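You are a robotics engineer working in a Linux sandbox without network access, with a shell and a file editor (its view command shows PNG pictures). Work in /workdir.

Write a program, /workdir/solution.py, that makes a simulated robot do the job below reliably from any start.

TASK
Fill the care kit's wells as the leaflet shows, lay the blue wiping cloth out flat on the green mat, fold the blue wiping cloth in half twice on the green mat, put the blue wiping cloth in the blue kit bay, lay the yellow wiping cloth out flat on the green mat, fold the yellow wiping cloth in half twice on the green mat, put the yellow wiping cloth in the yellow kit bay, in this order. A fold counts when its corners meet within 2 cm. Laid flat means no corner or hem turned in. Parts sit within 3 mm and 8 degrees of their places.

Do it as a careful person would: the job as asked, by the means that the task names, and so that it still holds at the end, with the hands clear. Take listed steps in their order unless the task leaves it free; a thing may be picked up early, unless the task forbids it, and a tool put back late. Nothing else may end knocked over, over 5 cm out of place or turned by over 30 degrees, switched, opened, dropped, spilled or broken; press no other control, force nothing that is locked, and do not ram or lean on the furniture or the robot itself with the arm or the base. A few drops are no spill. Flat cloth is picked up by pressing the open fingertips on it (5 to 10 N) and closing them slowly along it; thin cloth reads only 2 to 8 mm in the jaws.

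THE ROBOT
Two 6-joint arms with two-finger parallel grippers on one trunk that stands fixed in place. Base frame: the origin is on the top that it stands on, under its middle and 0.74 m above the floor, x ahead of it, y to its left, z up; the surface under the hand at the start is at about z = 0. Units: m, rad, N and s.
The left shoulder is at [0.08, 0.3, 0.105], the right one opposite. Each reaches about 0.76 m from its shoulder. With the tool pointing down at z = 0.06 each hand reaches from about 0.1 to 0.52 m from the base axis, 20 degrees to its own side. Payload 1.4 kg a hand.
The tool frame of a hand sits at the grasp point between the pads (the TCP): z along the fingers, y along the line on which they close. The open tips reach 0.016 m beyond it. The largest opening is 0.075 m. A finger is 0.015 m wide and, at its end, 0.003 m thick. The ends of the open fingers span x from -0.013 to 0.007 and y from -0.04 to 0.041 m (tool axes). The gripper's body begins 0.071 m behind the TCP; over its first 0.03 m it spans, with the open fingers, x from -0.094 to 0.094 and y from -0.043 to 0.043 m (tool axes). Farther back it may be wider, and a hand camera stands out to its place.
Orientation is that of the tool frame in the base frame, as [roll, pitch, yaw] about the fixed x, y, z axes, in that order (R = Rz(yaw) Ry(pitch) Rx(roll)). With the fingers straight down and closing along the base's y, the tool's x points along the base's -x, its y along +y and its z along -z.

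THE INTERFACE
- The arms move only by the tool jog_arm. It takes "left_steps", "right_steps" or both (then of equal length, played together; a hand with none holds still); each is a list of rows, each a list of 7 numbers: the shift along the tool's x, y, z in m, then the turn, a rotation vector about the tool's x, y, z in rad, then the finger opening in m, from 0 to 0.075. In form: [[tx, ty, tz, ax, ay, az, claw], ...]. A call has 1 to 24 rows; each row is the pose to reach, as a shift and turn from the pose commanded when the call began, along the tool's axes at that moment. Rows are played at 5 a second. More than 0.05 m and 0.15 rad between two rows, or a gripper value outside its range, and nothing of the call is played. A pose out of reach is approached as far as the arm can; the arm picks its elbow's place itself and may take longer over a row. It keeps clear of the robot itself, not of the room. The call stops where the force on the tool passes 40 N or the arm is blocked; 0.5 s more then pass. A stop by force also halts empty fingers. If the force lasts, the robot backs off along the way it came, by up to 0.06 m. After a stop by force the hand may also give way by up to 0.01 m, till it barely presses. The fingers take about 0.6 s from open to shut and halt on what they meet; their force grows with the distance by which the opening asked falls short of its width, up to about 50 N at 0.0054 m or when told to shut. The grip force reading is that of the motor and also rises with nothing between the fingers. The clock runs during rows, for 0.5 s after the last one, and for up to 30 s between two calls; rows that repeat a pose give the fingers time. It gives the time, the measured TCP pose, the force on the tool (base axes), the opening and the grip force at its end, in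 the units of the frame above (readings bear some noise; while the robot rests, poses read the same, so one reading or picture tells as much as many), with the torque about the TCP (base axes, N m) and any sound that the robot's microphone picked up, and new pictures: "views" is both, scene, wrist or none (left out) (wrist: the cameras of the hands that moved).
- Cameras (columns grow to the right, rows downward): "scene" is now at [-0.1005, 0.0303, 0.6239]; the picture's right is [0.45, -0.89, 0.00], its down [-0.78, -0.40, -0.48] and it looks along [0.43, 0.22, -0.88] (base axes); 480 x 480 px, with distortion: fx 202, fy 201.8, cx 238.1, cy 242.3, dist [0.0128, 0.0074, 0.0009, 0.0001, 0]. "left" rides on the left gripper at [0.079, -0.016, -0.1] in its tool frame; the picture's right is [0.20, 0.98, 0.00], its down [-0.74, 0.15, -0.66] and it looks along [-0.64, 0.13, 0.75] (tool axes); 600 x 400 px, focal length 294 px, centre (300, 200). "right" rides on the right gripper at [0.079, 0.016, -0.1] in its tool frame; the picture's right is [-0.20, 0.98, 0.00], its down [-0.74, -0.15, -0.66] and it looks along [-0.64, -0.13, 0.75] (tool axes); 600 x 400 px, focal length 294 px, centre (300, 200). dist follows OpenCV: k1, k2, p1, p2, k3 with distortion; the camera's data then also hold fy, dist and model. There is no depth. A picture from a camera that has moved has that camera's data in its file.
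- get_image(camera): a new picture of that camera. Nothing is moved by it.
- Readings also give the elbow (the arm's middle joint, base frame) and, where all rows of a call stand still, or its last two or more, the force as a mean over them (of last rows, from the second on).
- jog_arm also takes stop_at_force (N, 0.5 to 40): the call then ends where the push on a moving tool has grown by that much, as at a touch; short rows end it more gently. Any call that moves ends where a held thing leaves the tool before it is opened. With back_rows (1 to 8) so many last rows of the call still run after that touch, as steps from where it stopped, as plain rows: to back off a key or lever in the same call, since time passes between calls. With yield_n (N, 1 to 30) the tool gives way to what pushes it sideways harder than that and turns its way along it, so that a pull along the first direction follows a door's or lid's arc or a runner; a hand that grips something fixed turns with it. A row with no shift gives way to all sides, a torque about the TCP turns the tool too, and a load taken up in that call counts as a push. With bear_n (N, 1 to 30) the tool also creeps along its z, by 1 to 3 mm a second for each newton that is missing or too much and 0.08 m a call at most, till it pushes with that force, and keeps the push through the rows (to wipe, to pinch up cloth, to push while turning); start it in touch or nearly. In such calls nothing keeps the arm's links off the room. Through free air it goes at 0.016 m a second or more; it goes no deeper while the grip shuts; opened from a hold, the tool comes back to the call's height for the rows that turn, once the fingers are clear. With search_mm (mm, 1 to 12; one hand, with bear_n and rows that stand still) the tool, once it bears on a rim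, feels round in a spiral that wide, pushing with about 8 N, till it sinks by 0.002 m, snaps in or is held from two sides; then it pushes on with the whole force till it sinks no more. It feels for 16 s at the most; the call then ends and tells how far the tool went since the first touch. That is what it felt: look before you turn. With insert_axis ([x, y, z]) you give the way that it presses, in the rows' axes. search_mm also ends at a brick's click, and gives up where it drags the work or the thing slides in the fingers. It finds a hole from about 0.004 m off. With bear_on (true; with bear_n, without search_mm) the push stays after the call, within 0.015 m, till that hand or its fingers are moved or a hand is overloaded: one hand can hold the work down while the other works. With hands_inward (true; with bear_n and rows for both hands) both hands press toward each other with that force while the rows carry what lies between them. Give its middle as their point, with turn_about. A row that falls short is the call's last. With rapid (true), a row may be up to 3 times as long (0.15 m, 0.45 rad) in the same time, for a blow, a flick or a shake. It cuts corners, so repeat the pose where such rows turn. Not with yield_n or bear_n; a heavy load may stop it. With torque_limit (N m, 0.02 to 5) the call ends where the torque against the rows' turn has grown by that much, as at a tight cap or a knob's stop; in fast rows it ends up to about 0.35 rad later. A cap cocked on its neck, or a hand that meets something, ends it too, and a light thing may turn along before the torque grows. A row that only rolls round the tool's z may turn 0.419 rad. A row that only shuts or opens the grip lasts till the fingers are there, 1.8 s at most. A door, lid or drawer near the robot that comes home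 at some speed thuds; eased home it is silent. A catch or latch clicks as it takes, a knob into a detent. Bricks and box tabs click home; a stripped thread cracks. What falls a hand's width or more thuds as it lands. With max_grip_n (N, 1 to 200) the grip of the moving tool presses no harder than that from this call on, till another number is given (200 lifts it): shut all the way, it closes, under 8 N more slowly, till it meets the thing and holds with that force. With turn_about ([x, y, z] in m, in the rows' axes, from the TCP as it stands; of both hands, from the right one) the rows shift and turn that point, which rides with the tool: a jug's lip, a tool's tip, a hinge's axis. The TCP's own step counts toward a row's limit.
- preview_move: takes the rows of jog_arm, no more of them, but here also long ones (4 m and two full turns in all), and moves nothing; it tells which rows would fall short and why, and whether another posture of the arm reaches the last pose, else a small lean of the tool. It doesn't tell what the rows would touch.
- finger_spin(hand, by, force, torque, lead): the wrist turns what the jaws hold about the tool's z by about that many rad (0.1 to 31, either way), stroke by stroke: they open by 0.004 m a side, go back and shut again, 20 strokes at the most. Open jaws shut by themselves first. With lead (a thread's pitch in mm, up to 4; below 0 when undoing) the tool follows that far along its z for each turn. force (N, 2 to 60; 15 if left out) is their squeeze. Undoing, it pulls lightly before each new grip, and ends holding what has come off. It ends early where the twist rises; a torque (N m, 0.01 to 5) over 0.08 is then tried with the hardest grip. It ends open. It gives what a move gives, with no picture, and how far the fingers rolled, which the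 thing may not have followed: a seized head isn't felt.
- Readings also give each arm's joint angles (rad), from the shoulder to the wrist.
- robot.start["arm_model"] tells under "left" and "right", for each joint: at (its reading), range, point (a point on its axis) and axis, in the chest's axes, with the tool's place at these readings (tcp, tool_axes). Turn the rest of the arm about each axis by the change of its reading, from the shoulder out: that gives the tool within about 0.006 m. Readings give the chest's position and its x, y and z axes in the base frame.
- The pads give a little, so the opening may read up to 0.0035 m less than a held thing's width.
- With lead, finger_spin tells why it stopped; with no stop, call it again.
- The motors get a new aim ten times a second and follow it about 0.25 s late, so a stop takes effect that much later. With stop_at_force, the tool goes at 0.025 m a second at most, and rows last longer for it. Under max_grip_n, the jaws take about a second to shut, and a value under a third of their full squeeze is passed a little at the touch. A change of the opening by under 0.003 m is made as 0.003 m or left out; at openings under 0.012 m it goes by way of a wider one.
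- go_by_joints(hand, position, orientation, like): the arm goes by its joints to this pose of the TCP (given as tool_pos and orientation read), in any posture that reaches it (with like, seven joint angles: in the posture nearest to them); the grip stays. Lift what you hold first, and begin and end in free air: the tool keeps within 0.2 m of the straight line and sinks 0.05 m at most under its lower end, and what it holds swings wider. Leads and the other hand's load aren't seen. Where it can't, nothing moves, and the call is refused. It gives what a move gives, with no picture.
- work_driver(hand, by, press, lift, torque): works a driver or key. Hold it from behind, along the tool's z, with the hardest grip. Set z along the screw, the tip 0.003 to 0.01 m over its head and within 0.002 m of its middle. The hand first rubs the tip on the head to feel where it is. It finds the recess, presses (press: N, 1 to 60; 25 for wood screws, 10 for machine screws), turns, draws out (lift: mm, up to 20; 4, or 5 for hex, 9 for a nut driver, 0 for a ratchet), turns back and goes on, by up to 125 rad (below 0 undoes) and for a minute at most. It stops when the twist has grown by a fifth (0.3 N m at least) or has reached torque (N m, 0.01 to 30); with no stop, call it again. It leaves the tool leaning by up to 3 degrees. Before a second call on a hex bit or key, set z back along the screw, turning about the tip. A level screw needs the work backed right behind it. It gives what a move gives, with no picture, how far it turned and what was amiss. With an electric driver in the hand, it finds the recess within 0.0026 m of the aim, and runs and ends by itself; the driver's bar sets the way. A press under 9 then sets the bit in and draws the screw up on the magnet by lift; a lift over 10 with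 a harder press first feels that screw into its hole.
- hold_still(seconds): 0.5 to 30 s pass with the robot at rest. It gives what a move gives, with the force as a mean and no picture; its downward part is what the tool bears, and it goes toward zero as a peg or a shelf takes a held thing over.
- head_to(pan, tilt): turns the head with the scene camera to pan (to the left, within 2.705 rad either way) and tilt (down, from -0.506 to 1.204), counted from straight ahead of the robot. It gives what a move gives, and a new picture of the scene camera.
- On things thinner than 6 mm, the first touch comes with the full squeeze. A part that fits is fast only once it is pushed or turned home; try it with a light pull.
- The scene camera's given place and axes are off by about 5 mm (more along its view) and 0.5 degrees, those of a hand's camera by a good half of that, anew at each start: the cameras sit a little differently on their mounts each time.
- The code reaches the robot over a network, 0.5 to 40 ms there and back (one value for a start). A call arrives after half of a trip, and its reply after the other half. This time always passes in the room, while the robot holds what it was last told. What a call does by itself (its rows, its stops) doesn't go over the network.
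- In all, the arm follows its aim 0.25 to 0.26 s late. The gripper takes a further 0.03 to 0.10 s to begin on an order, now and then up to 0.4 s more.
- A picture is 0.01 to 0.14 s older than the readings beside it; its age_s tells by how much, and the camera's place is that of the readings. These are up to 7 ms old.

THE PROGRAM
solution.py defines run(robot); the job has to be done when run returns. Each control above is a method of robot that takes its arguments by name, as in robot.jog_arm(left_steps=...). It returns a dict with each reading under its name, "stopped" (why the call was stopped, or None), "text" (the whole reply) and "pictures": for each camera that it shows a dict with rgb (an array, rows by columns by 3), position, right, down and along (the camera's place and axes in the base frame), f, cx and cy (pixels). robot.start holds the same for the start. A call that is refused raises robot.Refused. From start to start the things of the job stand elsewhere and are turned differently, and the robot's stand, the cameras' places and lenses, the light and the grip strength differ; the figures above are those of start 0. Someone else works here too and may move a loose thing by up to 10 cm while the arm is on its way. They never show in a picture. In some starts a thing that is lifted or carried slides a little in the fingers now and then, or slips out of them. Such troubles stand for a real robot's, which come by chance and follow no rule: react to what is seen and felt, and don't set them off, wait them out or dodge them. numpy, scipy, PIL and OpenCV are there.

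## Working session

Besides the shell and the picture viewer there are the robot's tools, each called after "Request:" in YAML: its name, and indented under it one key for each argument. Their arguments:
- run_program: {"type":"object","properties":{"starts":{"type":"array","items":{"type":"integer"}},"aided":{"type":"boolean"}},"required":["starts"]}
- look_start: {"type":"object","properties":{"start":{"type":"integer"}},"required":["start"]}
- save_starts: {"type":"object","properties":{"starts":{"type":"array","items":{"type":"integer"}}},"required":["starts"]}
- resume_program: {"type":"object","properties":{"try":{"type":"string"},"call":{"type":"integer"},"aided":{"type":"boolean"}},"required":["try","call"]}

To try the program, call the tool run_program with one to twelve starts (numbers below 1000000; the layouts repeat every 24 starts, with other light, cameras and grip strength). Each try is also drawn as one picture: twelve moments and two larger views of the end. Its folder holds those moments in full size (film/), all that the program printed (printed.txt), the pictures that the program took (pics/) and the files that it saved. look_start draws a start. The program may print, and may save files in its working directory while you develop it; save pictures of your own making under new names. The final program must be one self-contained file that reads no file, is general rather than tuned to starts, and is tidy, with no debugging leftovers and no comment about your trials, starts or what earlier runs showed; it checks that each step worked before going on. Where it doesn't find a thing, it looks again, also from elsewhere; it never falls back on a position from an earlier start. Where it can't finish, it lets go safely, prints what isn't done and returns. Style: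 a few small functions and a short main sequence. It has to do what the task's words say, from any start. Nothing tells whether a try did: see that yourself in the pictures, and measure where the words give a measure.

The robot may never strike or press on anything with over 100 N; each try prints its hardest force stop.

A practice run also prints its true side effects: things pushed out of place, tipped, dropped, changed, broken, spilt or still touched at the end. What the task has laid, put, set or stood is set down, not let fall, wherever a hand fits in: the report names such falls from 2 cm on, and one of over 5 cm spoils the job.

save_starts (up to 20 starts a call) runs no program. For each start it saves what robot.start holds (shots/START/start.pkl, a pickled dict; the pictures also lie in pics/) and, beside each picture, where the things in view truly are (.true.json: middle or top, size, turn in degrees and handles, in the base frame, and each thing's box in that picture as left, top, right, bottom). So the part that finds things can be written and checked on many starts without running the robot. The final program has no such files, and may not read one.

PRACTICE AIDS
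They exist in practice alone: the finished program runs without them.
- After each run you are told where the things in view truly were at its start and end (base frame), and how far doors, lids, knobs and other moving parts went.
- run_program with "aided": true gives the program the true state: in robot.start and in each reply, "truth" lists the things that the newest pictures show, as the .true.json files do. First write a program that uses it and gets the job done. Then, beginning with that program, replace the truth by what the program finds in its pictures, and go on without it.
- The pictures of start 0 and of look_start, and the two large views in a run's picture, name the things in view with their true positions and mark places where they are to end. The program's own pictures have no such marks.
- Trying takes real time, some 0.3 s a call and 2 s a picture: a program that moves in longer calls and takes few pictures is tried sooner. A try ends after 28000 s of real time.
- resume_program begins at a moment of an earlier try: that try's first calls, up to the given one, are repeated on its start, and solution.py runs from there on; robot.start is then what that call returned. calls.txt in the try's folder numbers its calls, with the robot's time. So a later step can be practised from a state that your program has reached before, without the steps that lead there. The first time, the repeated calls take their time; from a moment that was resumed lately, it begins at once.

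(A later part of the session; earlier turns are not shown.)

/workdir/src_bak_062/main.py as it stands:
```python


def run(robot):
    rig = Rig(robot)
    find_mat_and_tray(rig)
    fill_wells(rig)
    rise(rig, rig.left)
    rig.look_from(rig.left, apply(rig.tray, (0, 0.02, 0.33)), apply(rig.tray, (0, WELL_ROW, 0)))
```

View /workdir/tmp/b.png

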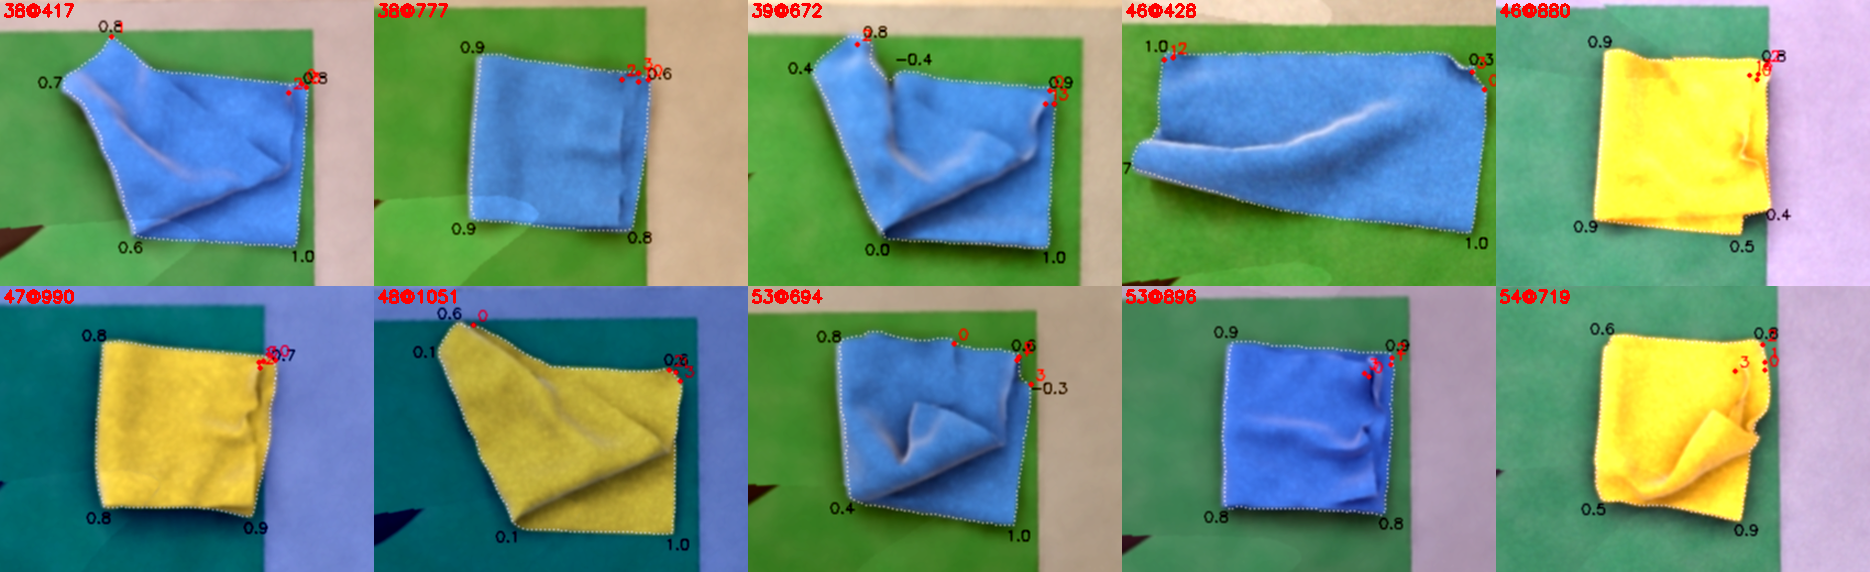

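View /workdir/tmp/a.png

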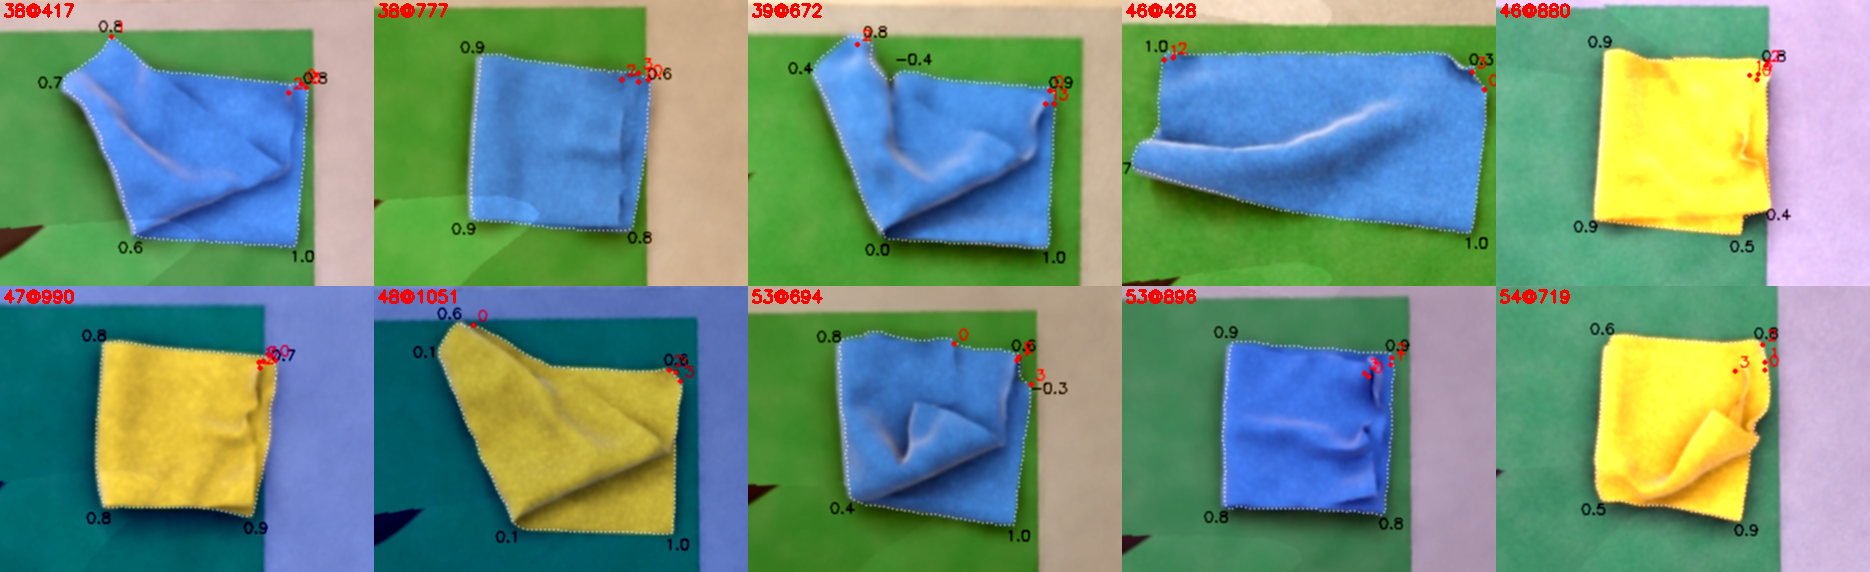

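```bash
cd /workdir && python3 dev/stage.py 070 quarter 1.15 8; grep -B7 -A2 "passed its limit" runs/070_start48/log.txt | cut -c1-200 | head -14; grep -B4 "meet the other" runs/070_start{38,50}/log.txt | cut -c1-220
```

```text
[479 695s] PINCH [('left', [151, 74], 'yaw', -11, 'tilt', 1, 0.0), ('right', [255, -113], 'yaw', 18, 'tilt', 1, 0.0)]
[485 706s]   nip [('left', 0.0016), ('right', 0.0018)]
[485 706s]   widths [0.0016, 0.0018]
[498 724s]   release at [[215, 412, 12], [195, 112, 14]] aim [[212, 409, 10], [185, 111, 10]] [0.0016, 0.0018]
[510 740s] SIGHT v 104 area 0.42 stray 32.3
[510 740s]   truth [[197, 124, 24], [398, 212, 11], [219, 427, 22], [344, 224, 3]] sides [220, 280, 239, 179] open 0.43 top 0.041 
[510 740s] PINCH [('left', [389, 208], 'yaw', 83, 'tilt', 1, 0.0), ('right', [166, 89], 'yaw', -36, 'tilt', 1, 0.0)]
[513 746s] REPLY jog_arm stopped in row 5 (right hand): the force on the tool passed its limit at 40 N (the readings are from after the stop); the commanded pose is now the measured one []
[513 746s]   widths [0.0332, 0.0328]
[513 746s] Laying the cloth out again: stopped in row 5 (right hand): the force on the tool passed its limit at 40 N (the readings are from after the stop); the commanded pose is now the measured one.
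[513 746s]   release at [[389, 206, 5]] aim [[389, 206, 5]] [0.0332]
[517 751s]   release at [[168, 88, 6]] aim [[168, 88, 6]] [0.0328]
runs/070_start38/log.txt-[436 652s]   nip [('left', 0.0), ('right', 0.0)]
runs/070_start38/log.txt-[436 652s]   release at [[468, 271, 16]] aim [[469, 270, 19]] [0.0]
runs/070_start38/log.txt-[444 668s]   nip [('left', 0.0016)]
runs/070_start38/log.txt-[444 668s]   release at [[320, 88, 29]] aim [[320, 88, 28]] [0.0]
runs/070_start38/log.txt:[447 672s] REPLY jog_arm None ['right hand out of reach, approached as far as the arm can: row 5 (row 5: the arm would meet the other arm; short by 0.017 m and 0.035 rad)']
--
runs/070_start50/log.txt-[542 803s]   truth [[285, -99, 3], [189, -78, 1], [162, 82, 3], [50, -75, 3]] sides [99, 162, 193, 236] open 0.3 top 0.057 
runs/070_start50/log.txt-[542 803s] PINCH [('left', [157, 73], 'yaw', -10, 'tilt', 1, 0.0), ('right', [208, -135], 'yaw', 22, 'tilt', 1, 0.0)]
runs/070_start50/log.txt-[548 824s]   nip [('left', 0.002), ('right', 0.0015)]
runs/070_start50/log.txt-[548 824s]   widths [0.002, 0.0015]
runs/070_start50/log.txt:[550 827s] REPLY jog_arm None ['right hand out of reach, approached as far as the arm can: row 5 (row 5: the arm would meet the other arm; short by 0.007 m and 0.052 rad)', 'the left forearm lean
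```

View /workdir/tmp/a.png

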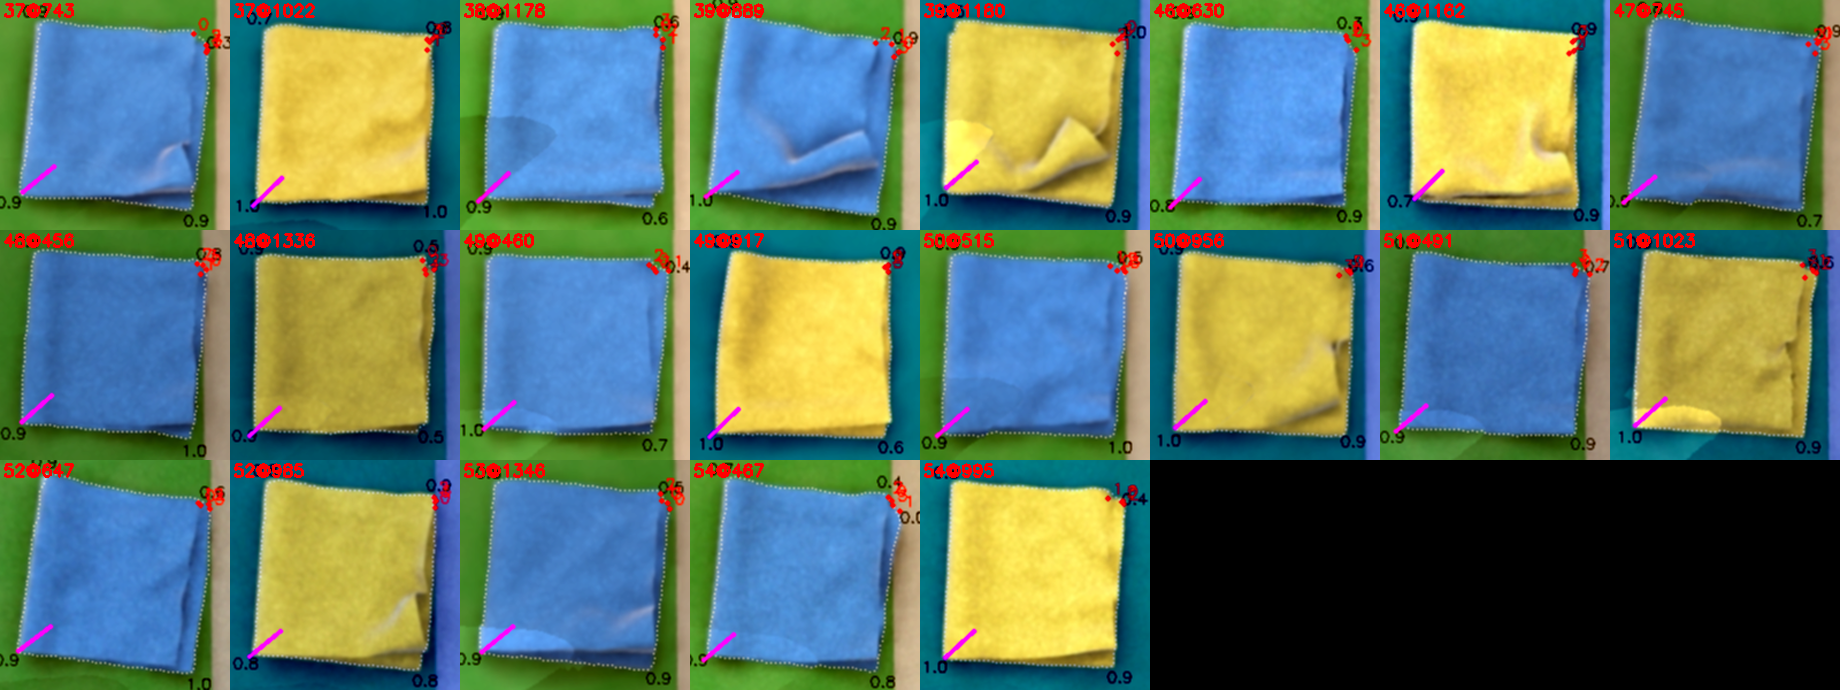

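```bash
cd /workdir && wc -l src/*.py && cat src/cloth.py | sed -n 1,330p
```

```text
  645 src/cloth.py
  577 src/core.py
   21 src/main.py
  420 src/parts.py
 1663 total


# ---------------------------------------------------------------- seeing the cloths

SIDE, CELL = 0.295, 0.002
TABLE = np.stack(np.meshgrid(np.arange(-0.1, 0.7, CELL), np.arange(-0.5, 0.8, CELL), [0.004]), -1)[:, :, 0]
Corner = namedtuple("Corner", "index point inward merit")


def rest_pose(arm):
    swing = 0.55 * np.sign(arm.base[1])
    return hand_pose(arm.base + 0.3 * ahead(swing) + 0.2 * UP, swing, 0.4)


def overlook(rig, centre):
    """The table's colours as a hand sees them from above, with open and with shut jaws so that they hide less."""
    arm, other = rig.arms if centre[1] > 0 else rig.arms[::-1]
    swings = np.sign(arm.axes[0, 2]) * heading(centre - arm.base) + np.linspace(-0.6, 0.6, 13)
    postures = np.array(list(itertools.product(swings, np.linspace(-0.6, 0.45, 8), np.linspace(0.7, 1.7, 6), [1.45],
                                               np.linspace(1.0, 2.15, 6), [-1.9, -1.5, -1.1, 1.1, 1.5, 1.9])))
    cameras = arm.true_pose(postures) @ arm.mount
    local = apply(np.linalg.inv(cameras), centre + 0.26 * ahead(np.pi / 4 + np.arange(4) * np.pi / 2))
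    crowding = (np.abs(local[..., :2] / local[..., 2:].clip(0.01) + [0, 0.14]) / [1.0, 0.53]).max((1, 2))
    cost = (3 * crowding.clip(0.97) + norm(cameras[:, :3, 3] - centre - 0.38 * UP)
            + 0.02 * np.abs(postures - arm.goal).max(1))
    rig.swing({arm: arm.true_pose(postures[cost.argmin()]), other: rest_pose(other)}, {arm: 0})
    shut = rig.snap(arm)
    rig.set_grip(arm, [OPEN])
    view = rig.look(arm)
    covered = [ndimage.binary_dilation(each.labels == HIDDEN, iterations=4) for each in (view, shut)]
    view.labels = np.select([~covered[0], ~covered[1]], [view.labels, shut.labels], HIDDEN)
    return view.label_at(view.project(TABLE))


def cloth_outline(rig, labels, colour):
    """The outline of the largest patch of that colour outside the tray, counter-clockwise and evenly spaced."""
    mask = (labels == colour) & (floor_height(rig, TABLE) <= MAT_TOP)
    mask = ndimage.binary_opening(ndimage.binary_closing(mask, iterations=2), np.ones((2, 2)))
    contours = cv2.findContours(mask.astype(np.uint8), cv2.RETR_EXTERNAL, cv2.CHAIN_APPROX_NONE)[0]
    contour = max(contours, key=cv2.contourArea, default=None)
    if contour is None or cv2.contourArea(contour) * CELL ** 2 < 0.06 * SIDE ** 2:
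        return None
    points = ndimage.gaussian_filter1d(TABLE[contour[::-1, 0, 1], contour[::-1, 0, 0]], 1, axis=0, mode="wrap")
    run = np.cumsum(norm(points - np.roll(points, 1, 0)))
    return np.transpose([np.interp(np.arange(0, run[-1], CELL), run, values, period=run[-1]) for values in points.T])


def area_of(outline):
    return cv2.contourArea(outline[:, :2].astype(np.float32))


def middle_of(outline):
    return (outline.min(0) + outline.max(0)) / 2


def likely_places(rig, colour, guess):
    """Where to seek the cloth: at `guess`, then where the head sees it, then all over the table."""
    if guess is not None:
        yield guess
    rig.swing({arm: rest_pose(arm) for arm in rig.arms})
    view = rig.look()
    if (rough := cloth_outline(rig, view.label_at(view.project(TABLE)), colour)) is not None:
        yield middle_of(rough)
    yield from apply(rig.mat, [(0, 0, 0), (0, -0.3, 0), (-0.17, -0.3, 0), (0, -0.55, 0)])


def sight_cloth(rig, colour, guess=None):
    """The cloth's outline from above; what one view hides of it is taken from the next."""
    for centre in likely_places(rig, colour, guess):
        labels = HIDDEN
        for aside in ((0, 0, 0), (-0.05, 0.04, 0), (0.05, -0.04, 0), (0.04, 0.06, 0)):
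            labels = np.where(labels == HIDDEN, overlook(rig, centre + aside), labels)
            if (outline := cloth_outline(rig, labels, colour)) is None:
                break
            if norm(middle_of(outline) - centre) > 0.13:
                labels = HIDDEN
            elif KDTree(TABLE[labels == HIDDEN]).query(outline)[0].min() > 0.006:
                break
            centre = middle_of(outline)
        if outline is not None:
            return outline
    raise Trouble("it is not to be seen")


def corners_of(outline):
    """The outline's sharp points; they lie on the hem. Their merit is highest where they look like true corners."""
    def wedge(count):
        before, after = (unit(np.roll(outline, way * count, 0) - np.roll(outline, way * 2, 0)) for way in (1, -1))
        return (heading(before) - heading(after)) % (2 * np.pi), unit(before + after)

    (near, _), (angle, inward), (far, _) = wedge(6), wedge(12), wedge(24)
    sharpness = near + angle
    peaks = (sharpness == ndimage.minimum_filter1d(sharpness, 17, mode="wrap")) & (angle < 2.5)
    merit = 1 - (np.abs(near - 1.65) + np.abs(angle - 1.6) + 0.5 * np.abs(far - 1.57).clip(max=0.6)) / 1.5
    return [Corner(index, outline[index], inward[index], merit[index]) for index in np.flatnonzero(peaks)]


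def rectangle_of(outline):
    """The corners of the four-sided shape whose sides follow the outline, and how far the outline strays from it."""
    box = np.c_[cv2.boxPoints(cv2.minAreaRect(outline[:, :2].astype(np.float32))), outline[:4, 2]]
    for _ in range(2):
        sides = np.linspace(box, np.roll(box, -1, 0), 60, axis=1)
        side, spot = np.divmod(norm(outline[:, None] - sides.reshape(-1, 3)).argmin(1), 60)
        groups = [outline[(side == index) & (spot > 3) & (spot < 56), :2] for index in range(4)]
        if min(map(len, groups)) < 10:
            return box, np.inf
        lines = np.array([cv2.fitLine(group.astype(np.float32), cv2.DIST_L1, 0, 1e-4, 1e-3).ravel() for group in groups])
        lines = np.cross(np.c_[lines[:, :2], np.zeros(4)], np.c_[lines[:, 2:], np.ones(4)])
        crossings = np.cross(np.roll(lines, 1, 0), lines)
        box[:, :2] = crossings[:, :2] / crossings[:, 2:]
    apart = norm(outline[:, None] - np.linspace(box, np.roll(box, -1, 0), 100).reshape(-1, 3))
    return box, max(apart.min(0).max(), apart.min(1).max())


def flaws_of(outline, box):
    """Where a corner or a hem falls short of the rectangle `box`, as (point, inward direction, shortfall)."""
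    rim = np.linspace(box, np.roll(box, -1, 0), 50, endpoint=False, axis=1).reshape(-1, 3)
    inward = unit(np.cross(UP, np.roll(rim, -4, 0) - np.roll(rim, 4, 0)))
    short = ((outline[KDTree(outline).query(rim)[1]] - rim) * inward).sum(1)
    worst = (short == ndimage.maximum_filter1d(short, 17, mode="wrap")) & (short > 0.0065)
    return list(zip(rim[worst], inward[worst], short[worst]))


def hem_depths(view, colour, point, along, inward):
    """How far inside this point the cloth begins, and how far its top layer does, whose hem casts a thin shadow."""
    depths, runs = np.arange(-0.03, 0.045, 0.0005), np.arange(0, 0.036, 0.001)[:, None, None]
    slants = np.linspace(-0.3, 0.3, 21)[:, None, None, None]
    pixels = view.project(point + runs * along + (depths[:, None] + slants * runs) * inward)
    cloth = view.label_at(pixels) == colour
    light = ndimage.map_coordinates(np.log1p(view.rgb.mean(2)), np.moveaxis(pixels, -1, 0)[::-1], order=1)
    rises = ndimage.correlate1d(light, [0.3, 0, 0, 0, -1, 0, 0, 0, 1, 0, 0, 0, -0.3])
    strength = np.percentile(rises * ndimage.minimum_filter1d(cloth, 17), 30, axis=1).max(0)
    rim = depths[(cloth[10, :15].mean(0) > 0.5).argmax()]
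    return rim, depths[strength.argmax()] if strength.max() > 0.025 else rim


# ---------------------------------------------------------------- handling the cloths

CORNER_DEPTH, PINCH_GAP, PINCH_FORCE, CANT, SPRING_BACK = 0.026, 0.007, 7, 0.7, 0.005
# A cloth is laid out a little askew on the mat, which brings its far right corner nearer to the right arm.
LAID_OUT = level(0.002, -0.003, -0.1)
SQUARE = SIDE / 2 * np.array([(-1, 1, 0), (-1, -1, 0), (1, -1, 0), (1, 1, 0)])
# The first fold's top layer unrolls beyond the hands, and runs ahead of the lower one in the second fold.
TOP_LEAD = np.array([(-0.006, -0.002, 0), (-0.001, -0.004, 0)])
# A folded cloth that is drawn by its corner turns about a point this far behind the fingers.
DRAWBAR = 0.1
# Drawing it also pulls its top layer back from both hems by about this much.
LOST_ON_THE_WAY = 0.007
# How far from its corners the half-folded cloth's edge is taken for the second fold.
FLAP_FROM_CORNER = 0.05
CANT2, APEX = 0.7, 0.003
Pinch = namedtuple("Pinch", "pose point inward depth step cost")


def pinches_at(rig, arm, point, inward, depth=CORNER_DEPTH, step=0.0):
    """The ways, one for each side that the camera can be on, to pinch the cloth's edge at this point.

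    The inner fingertip is `depth` inside the edge, and `step` higher than the outer one."""
    tip = point + inward * (depth - PINCH_GAP) / 2
    tip[2] = floor_height(rig, tip)
    turns, tilts = np.radians(np.mgrid[-40:41:5, -20:35:3].reshape(2, -1))
    stowed = {part: well_pose(rig, part) for part in PARTS}
    width = depth + 3 * PINCH_GAP
    swept = TIP + np.mgrid[-0.008:0.009:0.008, -width / 2:width / 2:0.003, 0:1].reshape(3, -1).T
    ways = []
    for side in (-1, 1):
        poses = hand_pose(tip, heading(inward) + side * np.pi / 2 + turns, tilts, side * step / (depth + PINCH_GAP))
        points = apply(poses, np.vstack([hand_points(width), swept]))
        fits = np.minimum(arm.room(poses), arm.room(raised(poses, 0.02))) > 0.06
        fits &= (points[..., 2] - floor_height(rig, points)).min(1) > -0.008
        fits &= clearance(poses, hand_points(OPEN), stowed) > 0.01
        cost = np.where(fits, 2 * turns ** 2 + 0.7 * tilts ** 2, np.inf)
        if fits.any():
            pose = poses[cost.argmin()]
            ways.append(Pinch(pose, point, ahead(heading(inward) + turns[cost.argmin()]), depth, step, cost.min()))
    return ways


def best_pinch(rig, arm, point, inward, facing=(0, 0, 0), **shape):
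    """The handiest pinch at this point, with the camera `facing` that way if it can."""
    ways = pinches_at(rig, arm, point, inward, **shape)
    if not ways:
        raise Trouble(f"the {arm.side} hand has no room to pinch it at {point.round(2)}")
    return min(ways, key=lambda way: way.cost + 9 * way.pose[:3, 0] @ facing)


def arms_apart(rig, left, right):
    """The least distance between the two hands and forearms at these poses."""
    clouds = []
    for arm, pose in zip(rig.arms, (left, right)):
        links = arm.chain(arm.solve(pose))
        knots = np.array([*(apply(links[joint], arm.points[joint]) for joint in (2, 3)), apply(pose, (-0.044, 0, -0.09))])
        bones = np.linspace(knots[:-1], knots[1:], 8).reshape(-1, 1, 3) + 0.04 * np.vstack([np.eye(3), -np.eye(3)])
        clouds.append(np.vstack([apply(pose, hand_points(OPEN)[::5]), bones.reshape(-1, 3)]))
    return norm(clouds[0][:, None] - clouds[1]).min()


def glide(rig, ways, **options):
    """Like `move`, with the fingers leaning wherever the reach demands it."""
    rig.move({arm: arm.leaned(np.array(poses), 0.055) for arm, poses in ways.items()}, room=0.03, **options)


def come_down(rig, poses, widths):
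    rig.swing({arm: arm.leaned(raised(pose, 0.08)) for arm, pose in poses.items()}, widths)
    if rig.right in poses:
        rig.look(rig.right)
    glide(rig, {arm: [raised(pose, 0.015), pose] for arm, pose in poses.items()}, speed=0.09)


def ease_off(rig, arms, height):
    """Lifts pressing fingertips straight up from where friction has kept them, so that nothing is dragged."""
    paths = {}
    for arm in arms:
        shifts = (tip_of(arm.pose) - tip_of(arm.aim)) * [1, 1, 0] + np.outer(np.linspace(0, height, 4), UP)
        paths[arm] = np.vstack([arm.command, arm.solve(arm.leaned(frame(shifts) @ arm.aim))])
    rig.follow(paths, 0.1)


def holds_cloth(arm, least=0.0003):
    return arm.grip == 0 and arm.width > least


def check_held(arms):
    for arm in arms:
        if not holds_cloth(arm):
            raise Trouble(f"the {arm.side} hand holds no cloth")


def scrape(rig, paths, widths, force):
    """Takes the pressing jaws through these widths while the arms go through these joint paths."""
    grips = dict.fromkeys(paths, widths)
    for _ in range(3):
        try:
            return rig.play(paths, grips, trimmed=True)
        except Trouble:  # The robot stops if the rising cloth touches the pads and leaves them again.
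            grips = {arm: widths.clip(max=arm.width) for arm in paths}
            with contextlib.suppress(Trouble):
                rig.press(paths, force)


def scrape_one_finger(rig, way, widths, steps, force):
    """Presses the left hand's inner finger down and keeps it in place, while the outer one comes or goes.

    At each of the jaws' `widths`, the inner fingertip is higher than the outer one by one of the `steps`."""
    arm, middle, span, lead = rig.left, tip_of(way.pose), way.depth + PINCH_GAP, 0
    tips = middle + np.outer(span - widths, way.inward / 2) + np.outer(np.abs(steps), UP / 2)
    cants = np.outer(steps / widths.clip(0.016) - way.step / span, np.cross(way.inward, UP))
    poses = frame(tips, cants) @ frame(-middle) @ way.pose
    come_down(rig, {arm: poses[0]}, {arm: widths[0]})
    rig.press([arm], force)
    for stage in np.array_split(np.arange(1, len(widths)), (len(widths) - 1) // 3):
        scrape(rig, {arm: arm.solve(poses[stage]) + lead}, widths[stage], force)
        pose = poses[stage[-1]]
        lead += 0.7 * (arm.solve(raised(pose, (tip_of(arm.pose) - tip_of(pose))[2])) - arm.q)


def nip(rig, pinches):
    """Presses the open fingertips down astride the edge, shuts them slowly and lifts them a little."""
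    span = max(way.depth for way in pinches.values()) + PINCH_GAP
    widths = np.r_[np.arange(span, 0.0119, -0.004), 0, 0]
    if any(way.step for way in pinches.values()):
        way = pinches[rig.left]
        scrape_one_finger(rig, way, widths, way.step, PINCH_FORCE * (0.3 * way.inward - UP))
    else:
        come_down(rig, {arm: way.pose for arm, way in pinches.items()}, dict.fromkeys(pinches, span))
        rig.press(pinches, -PINCH_FORCE * UP)
        scrape(rig, {arm: [arm.goal] * len(widths) for arm in pinches}, widths, -PINCH_FORCE * UP)
    for _ in range(2):
        with contextlib.suppress(Trouble):
            return ease_off(rig, pinches, 0.012)


def pinch(rig, pinches):
    """Takes the cloth's edge. A hand that comes up empty tries again, turned aside and a little deeper."""
    nip(rig, pinches)
    for arm, way in pinches.items():
        for turn, deeper in ((-0.55, 0.004), (0.55, 0.006)):
            if not holds_cloth(arm, 0.001):
                release(rig, [arm])
                inward = ahead(heading(way.inward) + turn)
                ways = pinches_at(rig, arm, way.point + 0.012 * (way.inward - inward), inward, way.depth + deeper, way.step)
                nip(rig, {arm: max(ways or [way], key=lambda each: each.pose[:, 0] @ way.pose[:, 0])})
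    check_held(pinches)


def release(rig, arms):
    """Opens the jaws and draws them off the cloth along the fingers."""
    glide(rig, {arm: [arm.aim] for arm in arms}, grips=dict.fromkeys(arms, 0.014), rest=1)
    glide(rig, {arm: [arm.aim @ frame(-0.014 * UP)] for arm in arms}, speed=0.06)
    glide(rig, {arm: [arm.aim @ frame(-0.03 * UP), raised(arm.aim @ frame(-0.04 * UP), 0.04)] for arm in arms},
          grips=dict.fromkeys(arms, 0.04), speed=0.1)


def smooth(rig, point, inward, start=0.04):
    """Pins the cloth with one finger, while the other one brushes out from `start` inside its edge and pats that down."""
    widths, steps = np.r_[np.linspace(0.012, start + 0.006, 13), [start + 0.006] * 3], np.r_[[-0.002] * 13, 0, 0.002, 0.002]
    way = best_pinch(rig, rig.left, point, inward, depth=start + 0.012)
    scrape_one_finger(rig, way, widths, steps, -4 * UP)
    ease_off(rig, [rig.left], 0.06)


def drag(rig, point, shift):
    """Slides the top layer along under the shut fingertips."""
    arm = rig.left
    pose = arm.leaned(hand_pose(np.r_[point[:2], MAT_TOP], heading(point - arm.base), 0), 0.1)
    come_down(rig, {arm: pose}, {arm: 0})
    rig.press([arm], -3 * UP)
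    goal = tip_of(arm.pose) + shift + SPRING_BACK * unit(shift)
    for _ in range(3):
        glide(rig, {arm: [frame((goal - tip_of(arm.pose)) * [1, 1, 0]) @ arm.aim]}, speed=0.03, trimmed=True)
    ease_off(rig, [arm], 0.06)


def slide_out(rig, point, inward, behind):
    """Pins the lower layers at this point of their edge, while the other finger brings up the top one, which lies `behind`."""
    way = best_pinch(rig, rig.left, point + (behind + 0.009) * inward, -inward, depth=behind + 0.005)
    scrape_one_finger(rig, way, np.linspace(way.depth + PINCH_GAP, 0.012, 7), -0.002, -4 * UP)
    ease_off(rig, [rig.left], 0.06)


def yaw_of(arm, pose):
    """Where the hand's camera faces, counted on past a half turn as far as the wrist is wound."""
    swing = heading(tip_of(pose) - arm.base)
    return swing + wrap(heading(pose[:, 1]) - np.pi / 2 - swing)


def yaws_abreast(rig, left, right):
    """The yaws of the hands at these poses, once the line between them has been turned to run from right to left."""
    turn = wrap(np.pi / 2 - heading(tip_of(left) - tip_of(right)))
    return turn + np.array([yaw_of(rig.left, left), yaw_of(rig.right, right)])
```

```bash
cd /workdir && cat src/main.py dev/x_batch.py dev/build.sh
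```

```text
# ---------------------------------------------------------------- the job

def run(robot):
    rig = Rig(robot)
    steps = [(f"putting the {part.name} in its well", fill_well, part) for part in PARTS]
    steps += [(f"laying out, folding and stowing the {name} cloth", stow_cloth, colour)
              for name, colour in (("blue", BLUE), ("yellow", YELLOW))]
    try:
        find_mat_and_tray(rig)
        while steps:
            _, step, thing = steps[0]
            step(rig, thing)
            del steps[0]
    except Trouble as trouble:
        print(f"Stopped at {steps[0][0]}: {trouble}.")
        print("Not done:", "; ".join(name for name, _, _ in steps))
        set_down(rig)
    with contextlib.suppress(Trouble):
        rig.swing({arm: rest_pose(arm) for arm in rig.arms})
_K = int(os.getcwd().split('start')[-1]) if 'start' in os.getcwd() else 0
_nip = nip
def nip(rig, pinches):
    _nip(rig, pinches)
    if any(w.step > .001 for w in pinches.values()): _hand(rig)
def _soft(name, post=None):
    f = globals()[name]
    def g(*a):
        try: f(*a)
        except Trouble as t:
            print('SOFT', name, t)
            if post: post(None, *a)
    globals()[name] = g
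_soft('check_in_bay', _bay)
def _variant(rig, colour):
    global CANT2, APEX
    CANT2, APEX = (.7, .95)[(_K + (colour == BLUE)) % 2], (.003, .010)[(_K // 2 + (colour == BLUE)) % 2]; print('VARIANT', CANT2, APEX)
_before('stow_cloth', _variant)
_before('slide_out', lambda rig, p, i, b: print('  SLIDE', _mm(p[:2]), i.round(1), round(b * 1000)))
_spy('slide_out')
_before('even_up', lambda rig, c, box, i, lower, **k: print('  LOWER', i, _mm(lower[:2])))
_before('fold_along', lambda rig, box, left, right: print('  LOWERS', _mm(left[:2]), _mm(right[:2])))
_before('lay_by_one', lambda *a: print('  LAYONE'))
def _force(rig, colour, box):
    if colour == YELLOW and time.time() - _S['t0'] < 52 * 60 and not _S.get('forced'):
        _S['forced'] = True; ways = hems_at(box, 2); rim, top = sight_corner(rig, colour, box, 2); behind = ways @ (top - rim)
        if behind.max() > .006 or os.environ.get('DRY'):
            along, inward = ways[behind.argsort()]; slide_out(rig, top - behind.max() * inward + .02 * along, inward, behind.max())
        raise Trouble('FORCED')
_before('put_in_bay', _force)
#!/bin/bash
# build.sh [main file] : dev build with logging
cd /workdir; cat src/core.py src/parts.py $(ls src/cloth.py 2>/dev/null) ${1:-src/main.py} dev/log.py dev/log_parts.py dev/log_cloth.py dev/log_main.py $2 > solution.py; python3 -c "import solution"
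```

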